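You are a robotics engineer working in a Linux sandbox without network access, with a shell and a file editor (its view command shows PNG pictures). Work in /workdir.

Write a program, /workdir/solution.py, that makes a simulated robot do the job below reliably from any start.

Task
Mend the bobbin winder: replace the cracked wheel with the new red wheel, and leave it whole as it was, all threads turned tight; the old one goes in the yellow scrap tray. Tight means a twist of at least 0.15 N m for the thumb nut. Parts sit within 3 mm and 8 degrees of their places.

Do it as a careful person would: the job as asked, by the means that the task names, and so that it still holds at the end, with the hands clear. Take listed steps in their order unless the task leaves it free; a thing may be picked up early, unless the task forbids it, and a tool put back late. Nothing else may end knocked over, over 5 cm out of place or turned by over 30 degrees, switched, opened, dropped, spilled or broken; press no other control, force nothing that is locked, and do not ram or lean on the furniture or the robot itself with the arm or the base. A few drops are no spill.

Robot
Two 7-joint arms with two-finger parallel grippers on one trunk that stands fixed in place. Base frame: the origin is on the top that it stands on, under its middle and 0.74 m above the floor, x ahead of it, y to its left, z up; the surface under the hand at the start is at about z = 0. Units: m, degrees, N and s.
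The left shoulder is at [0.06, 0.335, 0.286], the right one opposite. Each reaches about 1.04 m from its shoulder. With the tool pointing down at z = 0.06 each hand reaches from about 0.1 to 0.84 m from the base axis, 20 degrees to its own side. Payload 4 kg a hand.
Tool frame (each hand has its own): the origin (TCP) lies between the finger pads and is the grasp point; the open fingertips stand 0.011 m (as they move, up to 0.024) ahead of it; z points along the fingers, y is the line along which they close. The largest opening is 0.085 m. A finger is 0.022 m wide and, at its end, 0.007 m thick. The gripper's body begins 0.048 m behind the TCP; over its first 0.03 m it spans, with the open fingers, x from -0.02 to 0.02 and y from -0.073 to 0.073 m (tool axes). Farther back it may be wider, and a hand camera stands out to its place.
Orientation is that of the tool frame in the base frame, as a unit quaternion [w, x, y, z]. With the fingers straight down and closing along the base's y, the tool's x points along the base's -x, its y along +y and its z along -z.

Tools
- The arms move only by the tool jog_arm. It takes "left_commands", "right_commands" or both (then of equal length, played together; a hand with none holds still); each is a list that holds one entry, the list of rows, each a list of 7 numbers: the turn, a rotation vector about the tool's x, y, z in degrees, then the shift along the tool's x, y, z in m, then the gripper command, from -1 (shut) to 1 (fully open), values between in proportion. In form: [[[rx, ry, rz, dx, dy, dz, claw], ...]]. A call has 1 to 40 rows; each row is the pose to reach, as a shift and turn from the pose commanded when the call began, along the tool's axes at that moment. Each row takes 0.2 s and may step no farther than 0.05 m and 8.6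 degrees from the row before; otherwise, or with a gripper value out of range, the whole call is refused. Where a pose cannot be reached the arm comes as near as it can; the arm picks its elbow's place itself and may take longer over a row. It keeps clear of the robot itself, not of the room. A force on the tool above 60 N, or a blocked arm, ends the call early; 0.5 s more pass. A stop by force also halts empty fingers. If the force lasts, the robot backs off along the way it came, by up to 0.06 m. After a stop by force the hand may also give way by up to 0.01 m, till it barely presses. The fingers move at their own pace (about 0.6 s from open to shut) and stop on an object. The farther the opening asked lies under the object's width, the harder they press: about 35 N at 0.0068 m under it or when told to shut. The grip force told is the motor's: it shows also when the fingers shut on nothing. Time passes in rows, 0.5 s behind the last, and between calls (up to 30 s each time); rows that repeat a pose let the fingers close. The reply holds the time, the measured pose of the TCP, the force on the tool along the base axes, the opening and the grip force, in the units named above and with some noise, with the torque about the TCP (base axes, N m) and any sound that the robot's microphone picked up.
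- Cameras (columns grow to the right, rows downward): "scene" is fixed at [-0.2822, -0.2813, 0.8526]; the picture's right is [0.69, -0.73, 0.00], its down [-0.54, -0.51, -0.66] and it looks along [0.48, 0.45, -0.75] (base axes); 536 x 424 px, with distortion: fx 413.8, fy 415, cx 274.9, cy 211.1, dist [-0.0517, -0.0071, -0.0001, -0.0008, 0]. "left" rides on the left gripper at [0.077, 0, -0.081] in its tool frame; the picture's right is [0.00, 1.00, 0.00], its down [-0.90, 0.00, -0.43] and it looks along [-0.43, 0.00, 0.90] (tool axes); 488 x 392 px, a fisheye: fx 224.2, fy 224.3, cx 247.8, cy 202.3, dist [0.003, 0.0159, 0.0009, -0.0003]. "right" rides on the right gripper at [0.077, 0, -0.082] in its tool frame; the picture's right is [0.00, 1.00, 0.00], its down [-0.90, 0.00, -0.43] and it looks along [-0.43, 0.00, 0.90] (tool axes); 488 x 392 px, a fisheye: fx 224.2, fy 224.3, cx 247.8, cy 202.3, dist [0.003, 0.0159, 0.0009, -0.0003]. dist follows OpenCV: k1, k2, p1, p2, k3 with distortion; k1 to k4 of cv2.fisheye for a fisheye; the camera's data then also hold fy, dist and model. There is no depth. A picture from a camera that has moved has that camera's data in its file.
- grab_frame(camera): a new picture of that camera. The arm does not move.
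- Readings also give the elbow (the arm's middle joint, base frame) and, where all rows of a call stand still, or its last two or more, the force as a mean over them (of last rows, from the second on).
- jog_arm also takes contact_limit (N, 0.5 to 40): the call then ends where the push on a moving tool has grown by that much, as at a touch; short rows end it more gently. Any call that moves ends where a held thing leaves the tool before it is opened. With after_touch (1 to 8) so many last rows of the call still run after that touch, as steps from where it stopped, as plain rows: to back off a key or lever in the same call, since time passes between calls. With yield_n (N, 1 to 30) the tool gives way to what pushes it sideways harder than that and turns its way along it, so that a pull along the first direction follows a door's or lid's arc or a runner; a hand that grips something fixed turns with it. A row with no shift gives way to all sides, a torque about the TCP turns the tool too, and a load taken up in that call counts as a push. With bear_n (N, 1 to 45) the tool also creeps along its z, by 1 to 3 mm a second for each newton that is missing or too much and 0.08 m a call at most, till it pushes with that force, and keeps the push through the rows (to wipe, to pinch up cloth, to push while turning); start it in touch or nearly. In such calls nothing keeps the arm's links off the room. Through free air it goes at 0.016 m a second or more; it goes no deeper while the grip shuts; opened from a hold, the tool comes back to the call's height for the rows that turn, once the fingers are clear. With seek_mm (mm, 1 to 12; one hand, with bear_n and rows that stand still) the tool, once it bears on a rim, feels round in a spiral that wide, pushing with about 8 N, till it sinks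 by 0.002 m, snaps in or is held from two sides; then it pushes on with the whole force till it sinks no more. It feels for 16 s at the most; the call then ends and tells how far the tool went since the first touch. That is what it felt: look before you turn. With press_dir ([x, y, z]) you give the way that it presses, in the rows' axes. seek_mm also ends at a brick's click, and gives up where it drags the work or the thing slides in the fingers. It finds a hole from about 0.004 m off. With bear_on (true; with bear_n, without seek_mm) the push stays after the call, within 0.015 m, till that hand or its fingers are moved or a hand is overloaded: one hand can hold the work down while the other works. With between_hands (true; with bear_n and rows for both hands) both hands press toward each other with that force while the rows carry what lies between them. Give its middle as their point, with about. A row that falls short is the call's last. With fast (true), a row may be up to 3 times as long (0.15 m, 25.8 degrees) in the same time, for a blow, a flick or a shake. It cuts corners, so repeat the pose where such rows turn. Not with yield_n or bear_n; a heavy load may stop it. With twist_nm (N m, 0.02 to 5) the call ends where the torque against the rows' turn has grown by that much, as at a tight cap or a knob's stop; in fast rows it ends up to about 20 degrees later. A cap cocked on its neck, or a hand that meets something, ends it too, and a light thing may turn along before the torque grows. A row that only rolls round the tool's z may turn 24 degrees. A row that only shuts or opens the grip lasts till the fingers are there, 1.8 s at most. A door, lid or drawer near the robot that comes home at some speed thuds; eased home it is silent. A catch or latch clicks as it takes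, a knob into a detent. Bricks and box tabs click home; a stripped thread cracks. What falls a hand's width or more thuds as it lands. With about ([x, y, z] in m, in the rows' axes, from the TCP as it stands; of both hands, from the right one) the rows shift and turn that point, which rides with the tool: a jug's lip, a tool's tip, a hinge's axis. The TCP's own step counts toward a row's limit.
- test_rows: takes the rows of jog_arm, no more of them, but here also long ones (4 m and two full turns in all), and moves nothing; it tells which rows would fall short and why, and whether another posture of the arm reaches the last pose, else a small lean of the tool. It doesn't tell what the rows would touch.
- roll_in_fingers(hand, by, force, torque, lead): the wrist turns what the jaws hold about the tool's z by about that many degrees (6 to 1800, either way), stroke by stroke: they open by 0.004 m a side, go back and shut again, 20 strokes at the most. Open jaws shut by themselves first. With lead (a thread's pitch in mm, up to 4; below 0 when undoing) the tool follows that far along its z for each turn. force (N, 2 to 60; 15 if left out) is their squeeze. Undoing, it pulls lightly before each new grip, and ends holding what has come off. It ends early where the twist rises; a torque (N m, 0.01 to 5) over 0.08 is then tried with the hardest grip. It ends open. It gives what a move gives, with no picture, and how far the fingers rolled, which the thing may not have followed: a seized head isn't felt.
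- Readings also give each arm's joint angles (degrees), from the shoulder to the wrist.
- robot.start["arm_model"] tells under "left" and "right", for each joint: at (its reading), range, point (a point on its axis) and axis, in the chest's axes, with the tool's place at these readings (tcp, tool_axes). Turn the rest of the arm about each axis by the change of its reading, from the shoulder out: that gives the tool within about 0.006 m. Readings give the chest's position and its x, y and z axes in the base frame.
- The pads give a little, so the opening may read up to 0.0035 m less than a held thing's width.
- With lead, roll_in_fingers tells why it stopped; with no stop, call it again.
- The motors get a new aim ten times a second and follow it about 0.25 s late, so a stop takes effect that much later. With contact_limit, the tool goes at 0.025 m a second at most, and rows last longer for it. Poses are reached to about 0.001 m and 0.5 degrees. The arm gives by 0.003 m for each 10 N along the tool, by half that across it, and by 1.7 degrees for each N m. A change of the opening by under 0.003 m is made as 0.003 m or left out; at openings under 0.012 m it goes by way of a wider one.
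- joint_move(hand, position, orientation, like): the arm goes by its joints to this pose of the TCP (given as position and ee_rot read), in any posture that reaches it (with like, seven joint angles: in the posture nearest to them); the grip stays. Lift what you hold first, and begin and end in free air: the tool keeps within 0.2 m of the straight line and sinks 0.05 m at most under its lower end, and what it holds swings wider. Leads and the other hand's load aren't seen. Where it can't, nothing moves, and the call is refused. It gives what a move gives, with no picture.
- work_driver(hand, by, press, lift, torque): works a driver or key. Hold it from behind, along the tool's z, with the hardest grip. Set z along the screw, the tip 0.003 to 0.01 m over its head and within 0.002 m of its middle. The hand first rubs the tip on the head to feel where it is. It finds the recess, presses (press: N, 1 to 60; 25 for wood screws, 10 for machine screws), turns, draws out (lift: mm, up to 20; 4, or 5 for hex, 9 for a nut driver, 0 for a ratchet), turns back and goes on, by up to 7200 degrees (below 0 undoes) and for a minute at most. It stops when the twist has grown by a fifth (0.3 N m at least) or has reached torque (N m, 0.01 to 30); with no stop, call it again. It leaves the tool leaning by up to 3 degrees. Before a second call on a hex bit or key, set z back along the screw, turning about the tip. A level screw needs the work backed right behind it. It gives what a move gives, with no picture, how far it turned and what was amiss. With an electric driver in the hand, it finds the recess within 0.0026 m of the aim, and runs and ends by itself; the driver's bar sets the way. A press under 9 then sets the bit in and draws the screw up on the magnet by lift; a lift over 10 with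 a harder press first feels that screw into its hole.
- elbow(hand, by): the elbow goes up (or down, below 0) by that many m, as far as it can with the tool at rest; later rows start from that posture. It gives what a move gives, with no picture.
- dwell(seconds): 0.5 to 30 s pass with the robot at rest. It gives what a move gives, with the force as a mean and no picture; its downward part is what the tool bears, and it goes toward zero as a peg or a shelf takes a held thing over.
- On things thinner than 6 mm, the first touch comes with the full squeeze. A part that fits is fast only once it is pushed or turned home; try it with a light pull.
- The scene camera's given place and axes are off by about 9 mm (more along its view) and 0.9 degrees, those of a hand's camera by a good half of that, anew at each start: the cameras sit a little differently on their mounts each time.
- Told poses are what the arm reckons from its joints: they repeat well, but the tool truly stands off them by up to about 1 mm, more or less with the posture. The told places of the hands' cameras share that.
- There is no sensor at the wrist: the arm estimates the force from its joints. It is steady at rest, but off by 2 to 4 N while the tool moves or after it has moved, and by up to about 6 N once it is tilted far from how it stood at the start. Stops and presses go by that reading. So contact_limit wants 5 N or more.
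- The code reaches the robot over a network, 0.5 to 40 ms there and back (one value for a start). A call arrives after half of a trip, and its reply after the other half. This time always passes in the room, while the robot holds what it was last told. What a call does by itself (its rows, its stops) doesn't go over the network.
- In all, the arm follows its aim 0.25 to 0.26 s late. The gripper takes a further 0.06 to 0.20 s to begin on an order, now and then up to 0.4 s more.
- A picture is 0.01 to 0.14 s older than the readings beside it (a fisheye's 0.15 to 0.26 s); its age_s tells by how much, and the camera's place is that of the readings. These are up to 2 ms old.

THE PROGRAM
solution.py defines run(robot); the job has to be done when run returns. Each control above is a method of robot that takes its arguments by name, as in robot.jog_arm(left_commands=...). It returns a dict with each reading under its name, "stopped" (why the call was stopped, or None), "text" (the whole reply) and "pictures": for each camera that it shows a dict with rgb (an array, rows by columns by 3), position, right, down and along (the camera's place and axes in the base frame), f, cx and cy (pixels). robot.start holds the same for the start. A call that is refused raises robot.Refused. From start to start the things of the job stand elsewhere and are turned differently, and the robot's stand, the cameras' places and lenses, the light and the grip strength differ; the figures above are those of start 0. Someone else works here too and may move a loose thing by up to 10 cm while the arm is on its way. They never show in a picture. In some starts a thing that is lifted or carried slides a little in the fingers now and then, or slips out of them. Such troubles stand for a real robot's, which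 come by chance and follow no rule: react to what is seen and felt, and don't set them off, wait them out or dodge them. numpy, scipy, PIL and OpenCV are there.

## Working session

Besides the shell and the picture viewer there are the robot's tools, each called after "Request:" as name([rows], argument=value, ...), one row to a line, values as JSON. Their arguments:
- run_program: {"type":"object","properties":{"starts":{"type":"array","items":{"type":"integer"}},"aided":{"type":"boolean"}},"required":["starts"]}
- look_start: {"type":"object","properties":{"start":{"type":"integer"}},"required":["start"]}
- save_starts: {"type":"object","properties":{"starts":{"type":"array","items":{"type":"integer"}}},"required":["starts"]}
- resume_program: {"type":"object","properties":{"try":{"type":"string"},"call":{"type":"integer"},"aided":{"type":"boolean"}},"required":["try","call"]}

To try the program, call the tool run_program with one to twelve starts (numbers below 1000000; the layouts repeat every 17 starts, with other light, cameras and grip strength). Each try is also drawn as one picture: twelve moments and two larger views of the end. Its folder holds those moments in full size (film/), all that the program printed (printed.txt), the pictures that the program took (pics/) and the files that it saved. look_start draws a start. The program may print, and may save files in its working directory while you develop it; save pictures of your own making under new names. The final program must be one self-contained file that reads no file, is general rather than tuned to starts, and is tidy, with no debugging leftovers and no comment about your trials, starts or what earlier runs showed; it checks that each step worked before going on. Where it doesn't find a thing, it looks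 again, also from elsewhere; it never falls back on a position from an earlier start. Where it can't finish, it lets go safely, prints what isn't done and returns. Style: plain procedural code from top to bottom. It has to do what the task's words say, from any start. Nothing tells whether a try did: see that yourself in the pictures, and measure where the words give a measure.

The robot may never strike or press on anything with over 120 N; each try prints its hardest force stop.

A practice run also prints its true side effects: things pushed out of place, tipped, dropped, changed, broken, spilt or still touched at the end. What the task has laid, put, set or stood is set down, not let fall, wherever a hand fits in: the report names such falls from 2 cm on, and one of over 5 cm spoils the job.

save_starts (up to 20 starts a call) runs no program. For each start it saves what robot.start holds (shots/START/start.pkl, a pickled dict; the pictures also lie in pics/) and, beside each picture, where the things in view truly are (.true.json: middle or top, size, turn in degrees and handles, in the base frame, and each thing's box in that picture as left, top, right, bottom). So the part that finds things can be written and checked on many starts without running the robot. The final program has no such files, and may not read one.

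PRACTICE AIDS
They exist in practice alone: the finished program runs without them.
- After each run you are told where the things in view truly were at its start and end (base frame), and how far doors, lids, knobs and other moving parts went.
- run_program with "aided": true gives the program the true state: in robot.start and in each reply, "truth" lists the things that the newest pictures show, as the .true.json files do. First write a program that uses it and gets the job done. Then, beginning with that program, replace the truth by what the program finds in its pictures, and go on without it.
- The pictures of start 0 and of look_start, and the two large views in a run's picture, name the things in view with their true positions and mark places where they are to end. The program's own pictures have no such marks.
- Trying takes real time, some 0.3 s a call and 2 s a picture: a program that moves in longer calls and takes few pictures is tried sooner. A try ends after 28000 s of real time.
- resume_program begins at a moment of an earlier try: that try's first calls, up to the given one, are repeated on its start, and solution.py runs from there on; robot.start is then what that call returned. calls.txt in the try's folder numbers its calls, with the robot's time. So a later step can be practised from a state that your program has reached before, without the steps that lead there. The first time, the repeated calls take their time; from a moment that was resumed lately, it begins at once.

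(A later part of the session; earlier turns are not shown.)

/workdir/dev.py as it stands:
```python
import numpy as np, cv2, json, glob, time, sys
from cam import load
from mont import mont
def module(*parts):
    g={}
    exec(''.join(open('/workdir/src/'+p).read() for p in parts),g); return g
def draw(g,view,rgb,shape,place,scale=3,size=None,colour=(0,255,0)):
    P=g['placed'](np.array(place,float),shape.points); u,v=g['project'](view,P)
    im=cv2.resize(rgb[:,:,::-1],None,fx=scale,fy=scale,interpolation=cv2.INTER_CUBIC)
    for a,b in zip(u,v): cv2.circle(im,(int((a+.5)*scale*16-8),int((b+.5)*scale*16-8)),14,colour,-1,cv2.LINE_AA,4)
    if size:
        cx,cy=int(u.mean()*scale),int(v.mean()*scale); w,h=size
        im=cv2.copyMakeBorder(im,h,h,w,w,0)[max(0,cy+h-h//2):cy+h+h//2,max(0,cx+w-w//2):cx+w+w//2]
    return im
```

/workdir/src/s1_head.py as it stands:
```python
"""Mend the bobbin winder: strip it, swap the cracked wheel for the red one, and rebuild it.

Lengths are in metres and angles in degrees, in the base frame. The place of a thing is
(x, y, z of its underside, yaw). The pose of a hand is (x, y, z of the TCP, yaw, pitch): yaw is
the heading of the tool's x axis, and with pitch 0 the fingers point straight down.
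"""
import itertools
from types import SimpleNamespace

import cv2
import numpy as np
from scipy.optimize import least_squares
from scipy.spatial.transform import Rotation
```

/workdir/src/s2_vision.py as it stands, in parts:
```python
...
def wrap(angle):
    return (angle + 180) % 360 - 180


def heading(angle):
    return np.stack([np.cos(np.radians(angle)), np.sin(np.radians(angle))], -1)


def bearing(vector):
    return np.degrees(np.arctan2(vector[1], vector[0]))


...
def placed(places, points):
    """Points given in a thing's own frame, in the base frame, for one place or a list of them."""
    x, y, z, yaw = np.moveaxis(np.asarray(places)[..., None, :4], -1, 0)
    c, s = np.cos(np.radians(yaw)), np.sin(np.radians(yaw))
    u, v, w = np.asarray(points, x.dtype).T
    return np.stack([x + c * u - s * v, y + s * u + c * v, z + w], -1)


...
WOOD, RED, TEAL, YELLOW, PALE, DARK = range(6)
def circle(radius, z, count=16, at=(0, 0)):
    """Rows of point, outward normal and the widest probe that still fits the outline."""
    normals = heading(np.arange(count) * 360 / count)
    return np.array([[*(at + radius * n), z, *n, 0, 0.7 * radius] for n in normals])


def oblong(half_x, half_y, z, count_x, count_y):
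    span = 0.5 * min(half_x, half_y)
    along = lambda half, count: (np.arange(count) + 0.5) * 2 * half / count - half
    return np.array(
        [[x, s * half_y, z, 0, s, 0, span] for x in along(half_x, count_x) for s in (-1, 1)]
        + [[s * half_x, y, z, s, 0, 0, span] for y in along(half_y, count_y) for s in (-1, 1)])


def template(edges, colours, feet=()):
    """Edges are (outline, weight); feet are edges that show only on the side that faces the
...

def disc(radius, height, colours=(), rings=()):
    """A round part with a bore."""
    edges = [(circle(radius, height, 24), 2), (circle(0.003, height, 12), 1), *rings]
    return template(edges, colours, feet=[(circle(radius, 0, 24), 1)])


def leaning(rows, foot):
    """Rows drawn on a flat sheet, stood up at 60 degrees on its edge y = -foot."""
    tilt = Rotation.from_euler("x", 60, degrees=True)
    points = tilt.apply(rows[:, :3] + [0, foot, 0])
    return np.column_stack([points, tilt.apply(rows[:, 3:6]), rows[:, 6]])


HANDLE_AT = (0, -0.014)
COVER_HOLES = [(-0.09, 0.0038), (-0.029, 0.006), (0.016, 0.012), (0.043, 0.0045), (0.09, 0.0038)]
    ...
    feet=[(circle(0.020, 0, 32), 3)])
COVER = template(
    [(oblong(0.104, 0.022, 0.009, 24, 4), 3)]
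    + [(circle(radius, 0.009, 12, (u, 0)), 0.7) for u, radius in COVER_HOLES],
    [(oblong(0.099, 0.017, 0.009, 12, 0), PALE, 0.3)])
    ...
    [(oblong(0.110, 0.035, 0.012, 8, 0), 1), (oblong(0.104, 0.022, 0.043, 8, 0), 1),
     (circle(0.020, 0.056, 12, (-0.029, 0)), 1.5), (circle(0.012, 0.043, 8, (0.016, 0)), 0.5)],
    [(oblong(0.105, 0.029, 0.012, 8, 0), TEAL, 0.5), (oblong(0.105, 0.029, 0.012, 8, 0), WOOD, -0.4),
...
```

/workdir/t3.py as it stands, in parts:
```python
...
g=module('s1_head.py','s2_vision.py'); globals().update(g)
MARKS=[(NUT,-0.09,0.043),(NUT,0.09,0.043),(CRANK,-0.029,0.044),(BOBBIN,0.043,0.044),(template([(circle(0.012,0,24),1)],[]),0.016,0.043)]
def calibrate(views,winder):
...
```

View /workdir/v/a.png

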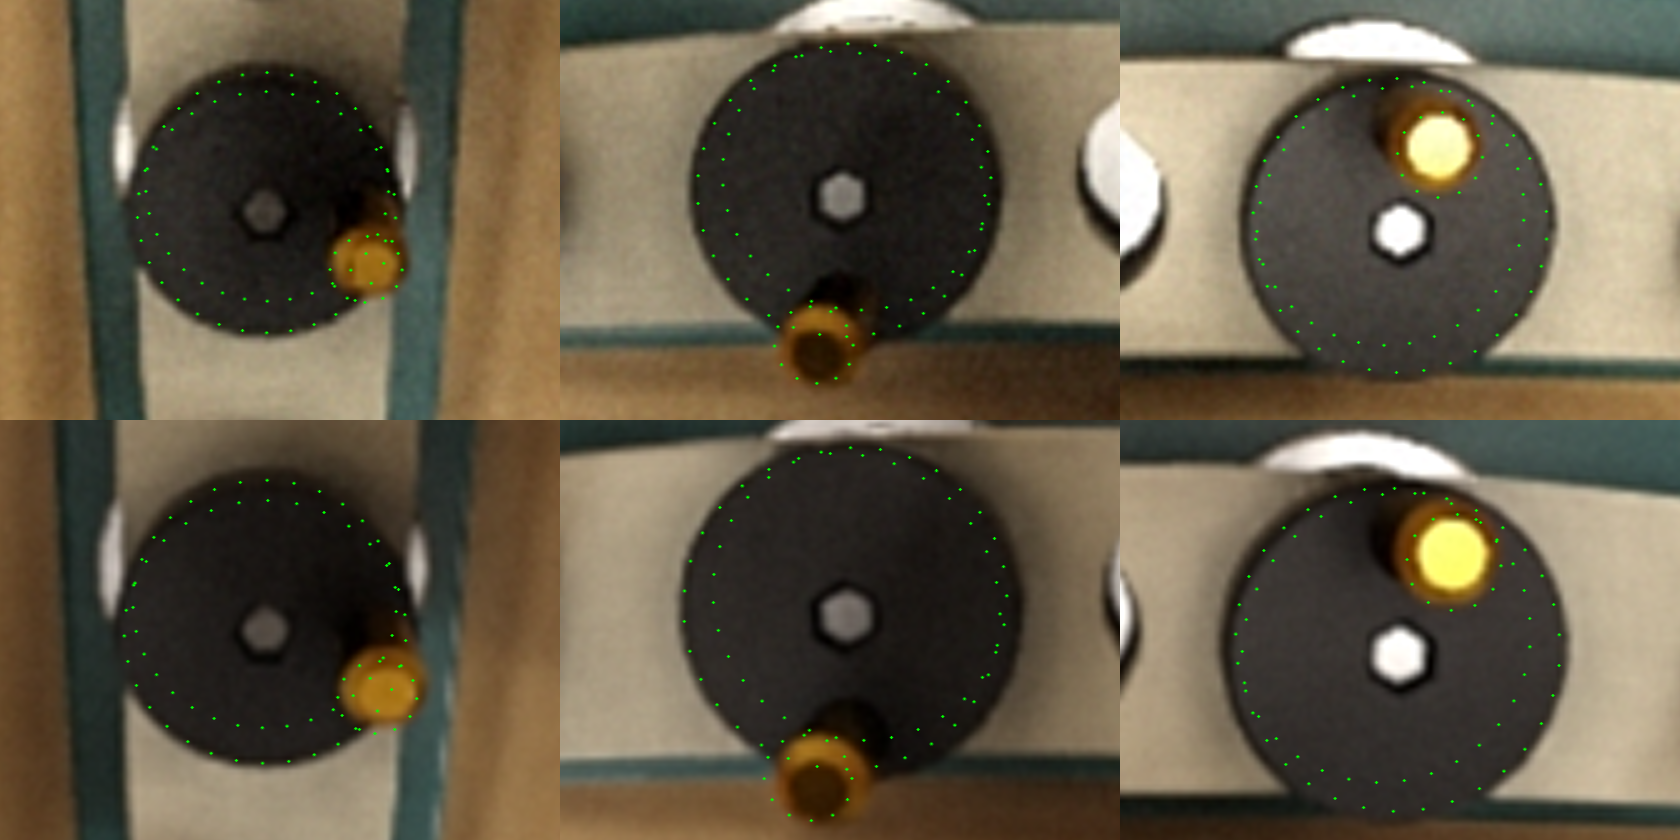

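```bash
cd /workdir; python3 - <<'E'
s=open('src/s2_vision.py').read()
a=s.index('def disc('); b=s.index('def leaning(')
s=s[:a]+'''def disc(radius, height, bore, chamfer=0.0, colours=(), rings=()):
    edges = [(circle(radius - chamfer, height, 24), 2), (circle(bore, height, 12), 1), *rings]
    return template(edges, colours, feet=[(circle(radius, 0, 24), 1)])


'''+s[b:]
a=s.index('HANDLE_AT ='); b=s.index('COVER = template(')
s=s[:a]+'''HANDLE_AT = (0, -0.0145)
COVER_HOLES = [(-0.09, 0.0038), (-0.029, 0.006), (0.016, 0.0125), (0.043, 0.0045), (0.09, 0.0038)]

BOBBIN = disc(0.010, 0.0115, 0.003)
NUT = disc(0.013, 0.0145, 0.0024, 0.0008)
OLD_WHEEL = disc(0.017, 0.012, 0.003, 0, [(circle(0.014, 0.012), DARK, 0.2)], [(circle(0.011, 0.012), 2)])
NEW_WHEEL = disc(0.017, 0.012, 0.003, 0, [(circle(0.014, 0.012), RED, 0.6)], [(circle(0.011, 0.012), 2)])
CRANK = template(
    [(circle(0.022, 0.0095, 32), 3), (circle(0.0047, 0.031, 12, HANDLE_AT), 0.7)],
    [(circle(0.015, 0.01), DARK, 0.3), (circle(0.003, 0.031, 6, HANDLE_AT), YELLOW, 0.15)],
    feet=[(circle(0.022, 0, 32), 3)])
'''+s[b:]
s=s.replace("(circle(0.020, 0.056, 12, (-0.029, 0)), 1.5), (circle(0.012, 0.043, 8, (0.016, 0)), 0.5)","(circle(0.022, 0.053, 12, (-0.029, 0)), 1.5), (circle(0.0125, 0.043, 8, (0.016, 0)), 0.5)")
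open('src/s2_vision.py','w').write(s)
E
sed -i 's/circle(0.012,0,24),1)\],\[\]),0.016,0.043/circle(0.0125,0,24),1)],[]),0.016,0.0435/' t3.py; python3 t3.py; python3 t4.py | sed 's/np.float64//g'
```

```text
runs/008_start1 2.11 shift [ 2.4  7.  -4.4] turn [-0.82  0.26 -0.33] winder [ 0.2296 -0.251 ] -44.81 rms 0.38 max [0.2 0.4 0.4 0.7 1.3] sc [0.54 0.56 0.9  0.62 0.64] 0.2
runs/008_start10 2.02 shift [-6.9  3.4 -3.9] turn [ 0.08  0.32 -0.21] winder [0.1855 0.0593] -89.03 rms 0.52 max [0.7 0.7 0.4 1.2 1.1] sc [0.58 0.52 1.02 0.39 0.67] 0.2
runs/008_start11 2.12 shift [-1.5  6.   9.6] turn [-0.32 -0.47 -0.3 ] winder [ 0.2287 -0.2517] -45.07 rms 0.37 max [0.5 0.7 0.2 0.5 1.1] sc [0.51 0.52 0.99 0.63 0.68] 0.3
runs/008_start14 1.78 shift [ 2.8 -2.4  1.3] turn [-0.49  0.2   0.25] winder [0.1847 0.1595] -90.3 rms 0.57 max [0.7 0.6 0.6 1.4 1.3] sc [0.44 0.46 0.78 0.36 0.55] 0.3
runs/008_start16 2.02 shift [-1.2 -1.3 -2.2] turn [-0.33 -0.09 -0.17] winder [ 0.2304 -0.2515] -45.05 rms 0.5 max [0.4 1.2 0.5 1.  0.8] sc [0.53 0.55 1.04 0.54 0.66] 0.3
runs/008_start3 2.06 shift [ 2.4  1.  -3.3] turn [-0.77  0.49  0.07] winder [0.1849 0.1575] -90.12 rms 0.71 max [0.9 0.6 1.7 1.2 1.1] sc [0.57 0.46 0.95 0.43 0.65] 0.3
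runs/008_start4 2.05 shift [-5.3  4.2 -4.7] turn [ 0.45  0.16 -0.28] winder [ 0.2303 -0.2521] -44.34 rms 0.53 max [0.3 0.6 0.4 0.9 1.5] sc [0.54 0.55 0.92 0.57 0.66] 0.2
runs/008_start6 1.99 shift [ 2.9 -2.8 -4.2] turn [-0.39  0.43  0.06] winder [ 0.2298 -0.2517] -45.4 rms 0.42 max [0.3 0.8 0.3 0.8 0.9] sc [0.52 0.54 0.91 0.51 0.61] 0.3
nutA [((0.77), (2.25), (58.5)), ((0.51), (12.0), (57.0)), ((0.36), (13.25), (42.0)), ((0.33), (7.75), (49.0))]
nutB [((0.75), (2.25), (59.0)), ((0.47), (12.0), (57.5)), ((0.33), (13.25), (42.0)), ((0.3), (11.0), (46.0))]
crank [((0.77), (3.0), (54.0)), ((0.67), (22.25), (53.0)), ((0.51), (2.0), (64.5)), ((0.16), (10.0), (62.0))]
bobbin [((0.57), (3.25), (55.5)), ((0.54), (10.25), (54.0)), ((0.53), (2.75), (52.5)), ((0.5), (2.5), (58.5))]
window [((0.72), (11.5), (30.5)), ((0.67), (13.0), (43.0)), ((0.59), (3.5), (27.0)), ((0.52), (2.5), (32.0))]
handle -0.012 [((0.48), (3.0), (71.5)), ((0.46), (3.75), (75.0))]
handle -0.013 [((0.56), (4.75), (75.0))]
handle -0.014 [((0.63), (4.75), (74.0))]
handle -0.015 [((0.64), (5.25), (72.5)), ((0.62), (3.75), (76.5))]
handle -0.016 [((0.61), (5.25), (71.5)), ((0.61), (3.75), (76.0))]
```

```bash
cd /workdir/src; python3 - <<'E'
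s=open('s2_vision.py').read()
s=s.replace('''def leaning(rows, foot):''','''def among_wood(shape, surround):
    """The same template, for a search that also asks for bare table round the thing."""
    return SimpleNamespace(**{**vars(shape), "colours": [*shape.colours, (surround[:, :3], WOOD, 0.3)]})


def leaning(rows, foot):''')
s=s.replace("BOBBIN = disc(0.010, 0.0115, 0.003)\nNUT = disc(0.013, 0.0145, 0.0024, 0.0008)","BOBBIN = disc(0.0102, 0.011, 0.003)\nNUT = disc(0.0132, 0.0145, 0.0024, 0.001)")
open('s2_vision.py','w').write(s)
E
cat > s3_motion.py <<'E'
# ---------------------------------------------------------------- the parts

def part(shape, width, height, seat, engages, length=0.0, grip=None, turns=0):
    """A part's width in the jaws and height, its seat (along the winder, height), how far it
    slides onto its pin, its grip's yaw to the winder, and how far its yaw may be looked for."""
    half = width / 2
    rim = oblong(length / 2, half, 0, 9, 2) if length else circle(half, 0, 8)
    surround = oblong(length / 2 + 0.01, half + 0.012, 0, 9, 1) if length else circle(1.3 * half + 0.008, 0)
    return SimpleNamespace(shape=shape, loose=among_wood(shape, surround), rim=rim[:, :3], width=width,
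                           height=height, seat=seat, engages=engages, length=length, grip=grip, turns=turns)


PARTS = {
    "bobbin": part(BOBBIN, 0.020, 0.012, (0.043, 0.044), 0.013, grip=0),
    "crank": part(CRANK, 0.040, 0.032, (-0.029, 0.044), 0.010, grip=90, turns=180),
    "first nut": part(NUT, 0.026, 0.015, (-0.090, 0.043), 0.009),
    "second nut": part(NUT, 0.026, 0.015, (0.090, 0.043), 0.009),
    "cover": part(COVER, 0.044, 0.009, (0.0, 0.034), 0.023, length=0.208, grip=0, turns=180),
    "cracked wheel": part(OLD_WHEEL, 0.034, 0.012, (0.016, 0.014), 0.012, grip=0),
    "red wheel": part(NEW_WHEEL, 0.034, 0.012, (0.016, 0.014), 0.012, grip=0)}
TRAY_FLOOR = 0.004
THREAD_PITCH = 0.001
THREAD_LENGTH = 0.006


class Setback(Exception):
    """A step has gone wrong and may be tried again."""


class Stuck(Exception):
    """The job cannot go on."""


# ---------------------------------------------------------------- room to move

SHOULDERS = {"left": np.array([0.06, 0.333, 0.286]), "right": np.array([0.06, -0.333, 0.286])}
UPPER_ARM, FOREARM, WRIST_TO_TCP = 0.42, 0.314, 0.31
WIDE_OPEN = 0.085
HIGH = 0.37


def block(place, x, y, half_x, half_y, rounding, top):
    return [*placed(place, [[x, y, 0]])[0, :2], place[3], half_x, half_y, rounding, place[2] + top]


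def blocks_of(name, place):
    """A thing as upright boxes with rounded corners."""
    if name == "winder":
        pins = [(-0.09, 0.008, 0.034), (0.09, 0.008, 0.034), (-0.09, 0.003, 0.052), (0.09, 0.003, 0.052),
                (-0.029, 0.028, 0.026), (-0.029, 0.005, 0.054), (0.043, 0.009, 0.026), (0.043, 0.003, 0.057)]
        return [block(place, 0, 0, 0.11, 0.035, 0, 0.012), block(place, 0, 0, 0.127, 0.008, 0, 0.006),
                *[block(place, u, 0, 0, 0, radius, top) for u, radius, top in pins]]
    if name == "tray":
        return [block(place, 0, 0, 0.055, 0.045, 0, TRAY_FLOOR),
                *[block(place, s * 0.0535, 0, 0.0015, 0.045, 0, 0.025) for s in (-1, 1)],
                *[block(place, 0, s * 0.0435, 0.055, 0.0015, 0, 0.025) for s in (-1, 1)]]
    if name == "leaflet":
        return [block(place, 0, (0.2 + front) / 2, 0.215, (0.2 - front) / 2, 0, min(0.27, 1.73 * front + 0.03))
                for front in np.arange(0, 0.15, 0.02)]
    thing = PARTS[name]
    if thing.length:
        return [block(place, 0, 0, thing.length / 2, thing.width / 2, 0, thing.height)]
    return [block(place, 0, 0, 0, 0, thing.width / 2, thing.height)]


def obstacles(job, skip=()):
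    robot = [[*shoulder[:2], 0, 0, 0, 0.055, 0.7] for shoulder in SHOULDERS.values()]
    mast = [[-0.005, 0, 0, 0, 0, 0.05, 0.9]]
    return np.array(robot + mast + [row for name, place in job.places.items() if name not in skip
                                    for row in blocks_of(name, place)])


def beside(points, blocks):
    """Level distance of each point from each block; below zero inside."""
    x, y = points[..., None, 0] - blocks[:, 0], points[..., None, 1] - blocks[:, 1]
    c, s = heading(blocks[:, 2]).T
    u, v = abs(c * x + s * y) - blocks[:, 3], abs(c * y - s * x) - blocks[:, 4]
    return np.hypot(np.maximum(u, 0), np.maximum(v, 0)) + np.minimum(np.maximum(u, v), 0) - blocks[:, 5]


def surface_under(points, blocks):
    return np.max(np.where(beside(points, blocks) < 0, blocks[:, 6], 0), axis=-1)


def tool_axes(poses):
    (cy, sy), (cp, sp) = np.moveaxis(heading(poses[..., 3]), -1, 0), np.moveaxis(heading(poses[..., 4]), -1, 0)
    x, z = np.stack([cp * cy, cp * sy, sp], -1), np.stack([sp * cy, sp * sy, -cp], -1)
    return np.stack([x, np.cross(z, x), z], -1)


def tips_ahead(opening):
    return np.interp(opening, [0.026, 0.044, 0.06, WIDE_OPEN], [0.0242, 0.0224, 0.0195, 0.0112])


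def hand_balls(arm, opening):
    """The hand and its load as balls (x, y, z, radius) in the tool frame."""
    half, tip = opening / 2, tips_ahead(opening)
    finger = [(0.007, half + 0.004, tip - 0.004, 0.004), (-0.007, half + 0.004, tip - 0.004, 0.004),
              (0, half + 0.005, tip - 0.02, 0.011), (0, half + 0.012, tip - 0.045, 0.018),
              (0, 0.046, -0.065, 0.028)]
    balls = [(x, s * y, z, radius) for x, y, z, radius in finger for s in (-1, 1)]
    balls += [(0.08, 0, -0.09, 0.028)] + [(0, 0, z, 0.047) for z in (-0.11, -0.17, -0.24, -0.31)]
    if arm.load:
        rim = placed([0.0, 0, 0, arm.load.turn], PARTS[arm.load.name].rim) * [1, -1, -1]
        balls += [(*point, 0) for point in rim + arm.load.offset - [0, 0, 0.005]]
    return np.array(balls)


def clearance(poses, balls, blocks):
    gaps = []
    for batch in np.array_split(poses, len(poses) // 500 + 1):
        points = batch[:, None, :3] + balls[:, :3] @ tool_axes(batch).transpose(0, 2, 1)
        side, over = beside(points, blocks), points[..., 2:] - blocks[:, 6]
        gap = np.where((side > 0) & (over > 0), np.hypot(side, over), np.maximum(side, over))
        gaps.append((gap.min(axis=2) - balls[:, 3]).min(axis=1))
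    return np.concatenate(gaps)


def wrists(arm, poses):
    return poses[..., :3] - WRIST_TO_TCP * tool_axes(poses)[..., 2] - arm.shoulder


def wrist_turn(arm, poses):
    """The hand's yaw against the line from its shoulder: about the angle of the last joint."""
    return wrap(poses[..., 3] - bearing(wrists(arm, poses).T))


def in_reach(arm, poses):
    """Whether the arm can take the poses without leaning its upper arm backward."""
    wrist = wrists(arm, poses)
    span = np.linalg.norm(wrist, axis=-1)
    bend = np.arccos(np.clip((UPPER_ARM ** 2 + span ** 2 - FOREARM ** 2) / (2 * UPPER_ARM * span), -1, 1))
    rise = np.degrees(np.arcsin(wrist[..., 2] / span) + bend)
    return (span > 0.25) & (span < 0.722) & (rise < 88) & (abs(wrist_turn(arm, poses)) < 160)


# ---------------------------------------------------------------- moving a hand

def make_arm(robot, name):
    arm = SimpleNamespace(robot=robot, name=name, shoulder=SHOULDERS[name], opening=WIDE_OPEN,
                          load=None, mount=np.zeros(6), calibrated=False)
    take_reading(arm, robot.start, 1)
    return arm


def take_reading(arm, reply, trust):
    """Note the measured pose, and draw the reckoned commanded pose that much toward it."""
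    w, x, y, z = reply[arm.name + "_ee_rot"]
    arm.position, arm.rotation = np.array(reply[arm.name + "_position"]), Rotation.from_quat([x, y, z, w])
    arm.width = reply[arm.name + "_gripper_width"]
    if trust == 1:
        arm.aim = arm.position, arm.rotation
    elif trust:
        shift, turn = arm.position - arm.aim[0], (arm.rotation * arm.aim[1].inv()).as_rotvec()
        trust = 1 if np.linalg.norm(shift) > 0.0018 or np.linalg.norm(turn) > 0.02 else trust
        arm.aim = arm.aim[0] + trust * shift, Rotation.from_rotvec(trust * turn) * arm.aim[1]


def pose_of(position, rotation):
    axes = rotation.as_matrix()
    return np.array([*position, bearing(axes[:, 1]) + 90, np.degrees(np.arcsin(axes[2, 0]))])


def measured(arm):
    return pose_of(arm.position, arm.rotation)


def raised(pose, by):
    return pose + np.array([0, 0, by, 0, 0])


def at_height(pose, z):
    return np.array([pose[0], pose[1], z, pose[3], pose[4]])


def hover(poses):
    """The poses from which the hand looks down and then descends to the given ones."""
    above = np.array(poses)
    above[..., 2] = np.maximum(0.09, above[..., 2] + 0.05)
    return above


def path(arm, corners, step=0.03, turn=8.0):
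    """Rows' poses through the corners, turning the wrist the way that its joint allows."""
    corners = np.array(corners)
    corners[:, 3] = bearing(wrists(arm, corners).T) + wrist_turn(arm, corners)
    poses = []
    for start, end in zip(corners, corners[1:]):
        change = end - start
        count = np.ceil(max(np.linalg.norm(change[:3]) / step, np.linalg.norm(change[3:]) / turn, 1e-6))
        poses += [start + change * (i + 1) / count for i in range(int(count))]
    return np.array(poses)


def rows_for(arm, poses, opening):
    position, rotation = arm.aim
    turns = (rotation.inv() * Rotation.from_matrix(tool_axes(poses))).as_rotvec(degrees=True)
    shifts = rotation.inv().apply(poses[:, :3] - position)
    return np.column_stack([turns, shifts, np.full(len(poses), 2 * opening / WIDE_OPEN - 1)]).tolist()


def jog(arm, rows, trust, **options):
    reply = arm.robot.jog_arm(**{arm.name + "_commands": [rows]}, **options)
    position, rotation = arm.aim
    arm.aim = position + rotation.apply(rows[-1][3:6]), rotation * Rotation.from_rotvec(rows[-1][:3], degrees=True)
    cut_short = reply["stopped"] or "out of reach" in reply["text"] or "bear_n" in options
    take_reading(arm, reply, 1 if cut_short else trust)
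    return reply["stopped"]


def still_rows(arm, count):
    return [[0.0] * 6 + [2 * arm.opening / WIDE_OPEN - 1]] * count


def follow(job, arm, poses, opening=None, free=True, **options):
    """Set the grip, then run through the poses. Tells why the arm stopped early, if it did."""
    lead, stopped = 0, None
    if opening is not None and opening != arm.opening:
        arm.opening, lead = opening, 1
    while (len(poses) or lead) and not stopped:
        batch, poses = poses[:40 - lead], poses[40 - lead:]
        rows = still_rows(arm, lead) + (rows_for(arm, batch, arm.opening) if len(batch) else [])
        stopped, lead = jog(arm, rows, 0.4 if free else 0, **options), 0
        check_load(job, arm)
    return stopped


def check_load(job, arm):
    if arm.load and arm.width < PARTS[arm.load.name].width - 0.006:
        name, place = arm.load.name, load_place(arm)
        place[2] = surface_under(place[:2], obstacles(job))
        job.places[name], arm.load = place, None
        job.fallen.add(name)
        raise Setback(f"the {name} slipped out of the fingers")


def load_place(arm):
    return np.array([*(arm.position + arm.rotation.apply(arm.load.offset)), measured(arm)[3] + arm.load.turn])


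def grip(job, arm, opening):
    follow(job, arm, [], opening, free=False)


def move(job, arm, corners, opening=None, step=0.03):
    """Go through the corners in free air and come to rest at the last."""
    poses = path(arm, [pose_of(*arm.aim), *corners, corners[-1]], step)
    if follow(job, arm, poses, opening) or np.linalg.norm(arm.position - corners[-1][:3]) > 0.008:
        raise Setback(f"the {arm.name} hand did not get where it was sent")


def feel(job, arm, corner, end, limit, slow=0.0015):
    """Go to the corner and, slowly, on to the end, but stop at a touch. Tells if it touched."""
    poses = np.vstack([path(arm, [pose_of(*arm.aim), corner], 0.005), path(arm, [corner, end], slow)])
    return bool(follow(job, arm, poses, free=False, contact_limit=limit))


def routes(arm, start, goal):
    """Ways from one pose to another, the plainest first."""
    yield [goal]
    middle = (start + goal) / 2
    detours = [None] + [middle[:2] + far * heading(way) for far in (0.07, 0.15) for way in range(0, 360, 45)]
    lowest = max(start[2], goal[2])
    for z in [lowest] + [z for z in (0.125, 0.15, 0.2, HIGH - 0.03) if z > lowest]:
        up, down = at_height(start, z), at_height(goal, z)
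        for detour in detours:
            vias = [] if detour is None else [np.array([*detour, *end[2:]]) for end in (up, down)]
            yield [up, *vias, down, goal]
        yield [up, np.array([*up[:3], *down[3:]]), down, goal]
        yield [up, np.array([*down[:3], *up[3:]]), down, goal]


def find_route(job, arm, goal, opening):
    start, blocks = pose_of(*arm.aim), obstacles(job)
    balls = hand_balls(arm, PARTS[arm.load.name].width if arm.load else opening)
    needed = min(0.015, clearance(np.array([start, goal]), balls, blocks).min() - 0.002)
    for corners in routes(arm, start, goal):
        poses = path(arm, [start, *corners], 0.012)
        reached = in_reach(arm, poses)
        if reached[np.argmax(reached):].all() and clearance(poses, balls, blocks).min() >= needed:
            return corners
    return None


def travel(job, arm, goal, opening=None):
    corners = find_route(job, arm, goal, arm.opening if opening is None else opening)
    if corners is None:
        raise Setback(f"there is no clear way for the {arm.name} hand")
    move(job, arm, corners, opening, 0.022 if arm.load else 0.035)


def robot_agrees(arm, corners):
    poses = path(arm, [pose_of(*arm.aim), *corners], 0.2, 45)
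    reply = arm.robot.test_rows(**{arm.name + "_commands": [rows_for(arm, poses, arm.opening)]})
    return "every row is in reach" in reply["text"]


def choose(job, arm, poses, costs, opening, skip=(), least=0.0, above=hover):
    """The cheapest of the poses that has room and that the arm can get to from above, or None."""
    usable = in_reach(arm, poses) & in_reach(arm, above(poses))
    poses, costs = poses[usable], (costs + np.zeros(len(usable)))[usable]
    if not len(poses):
        return None
    balls, blocks = hand_balls(arm, opening), obstacles(job, skip)
    body = balls[balls[:, 3] > 0.015]
    room = np.minimum(clearance(poses, balls, blocks), clearance(above(poses), balls, blocks))
    costs = (costs - 60 * np.minimum(room, 0.012) - 40 * np.minimum(clearance(poses, body, blocks), 0.03)
             + (wrist_turn(arm, poses) / 130) ** 2 + abs(poses[:, 4]) / 15)
    poses = poses[room >= least][np.argsort(costs[room >= least])]
    for _ in range(30):
        if not len(poses):
            break
        best = poses[0]
        corners = find_route(job, arm, above(best), opening)
        if corners is not None and robot_agrees(arm, [*corners, best]):
            return best
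        poses = poses[(np.hypot(*(poses[:, :2] - best[:2]).T) > 0.03) | (poses[:, 4] != best[4])
                      | (abs(wrap(poses[:, 3] - best[3])) > 20)]
    return None


def rise(job, arm):
    """Go straight up until the hand and its load are over everything on the table."""
    here = pose_of(*arm.aim)
    if here[2] < 0.115:
        follow(job, arm, path(arm, [here, at_height(here, 0.12)], 0.01))


def go_home(job, arm):
    rise(job, arm)
    travel(job, arm, arm.home)

E
```

```text
(no output)
```

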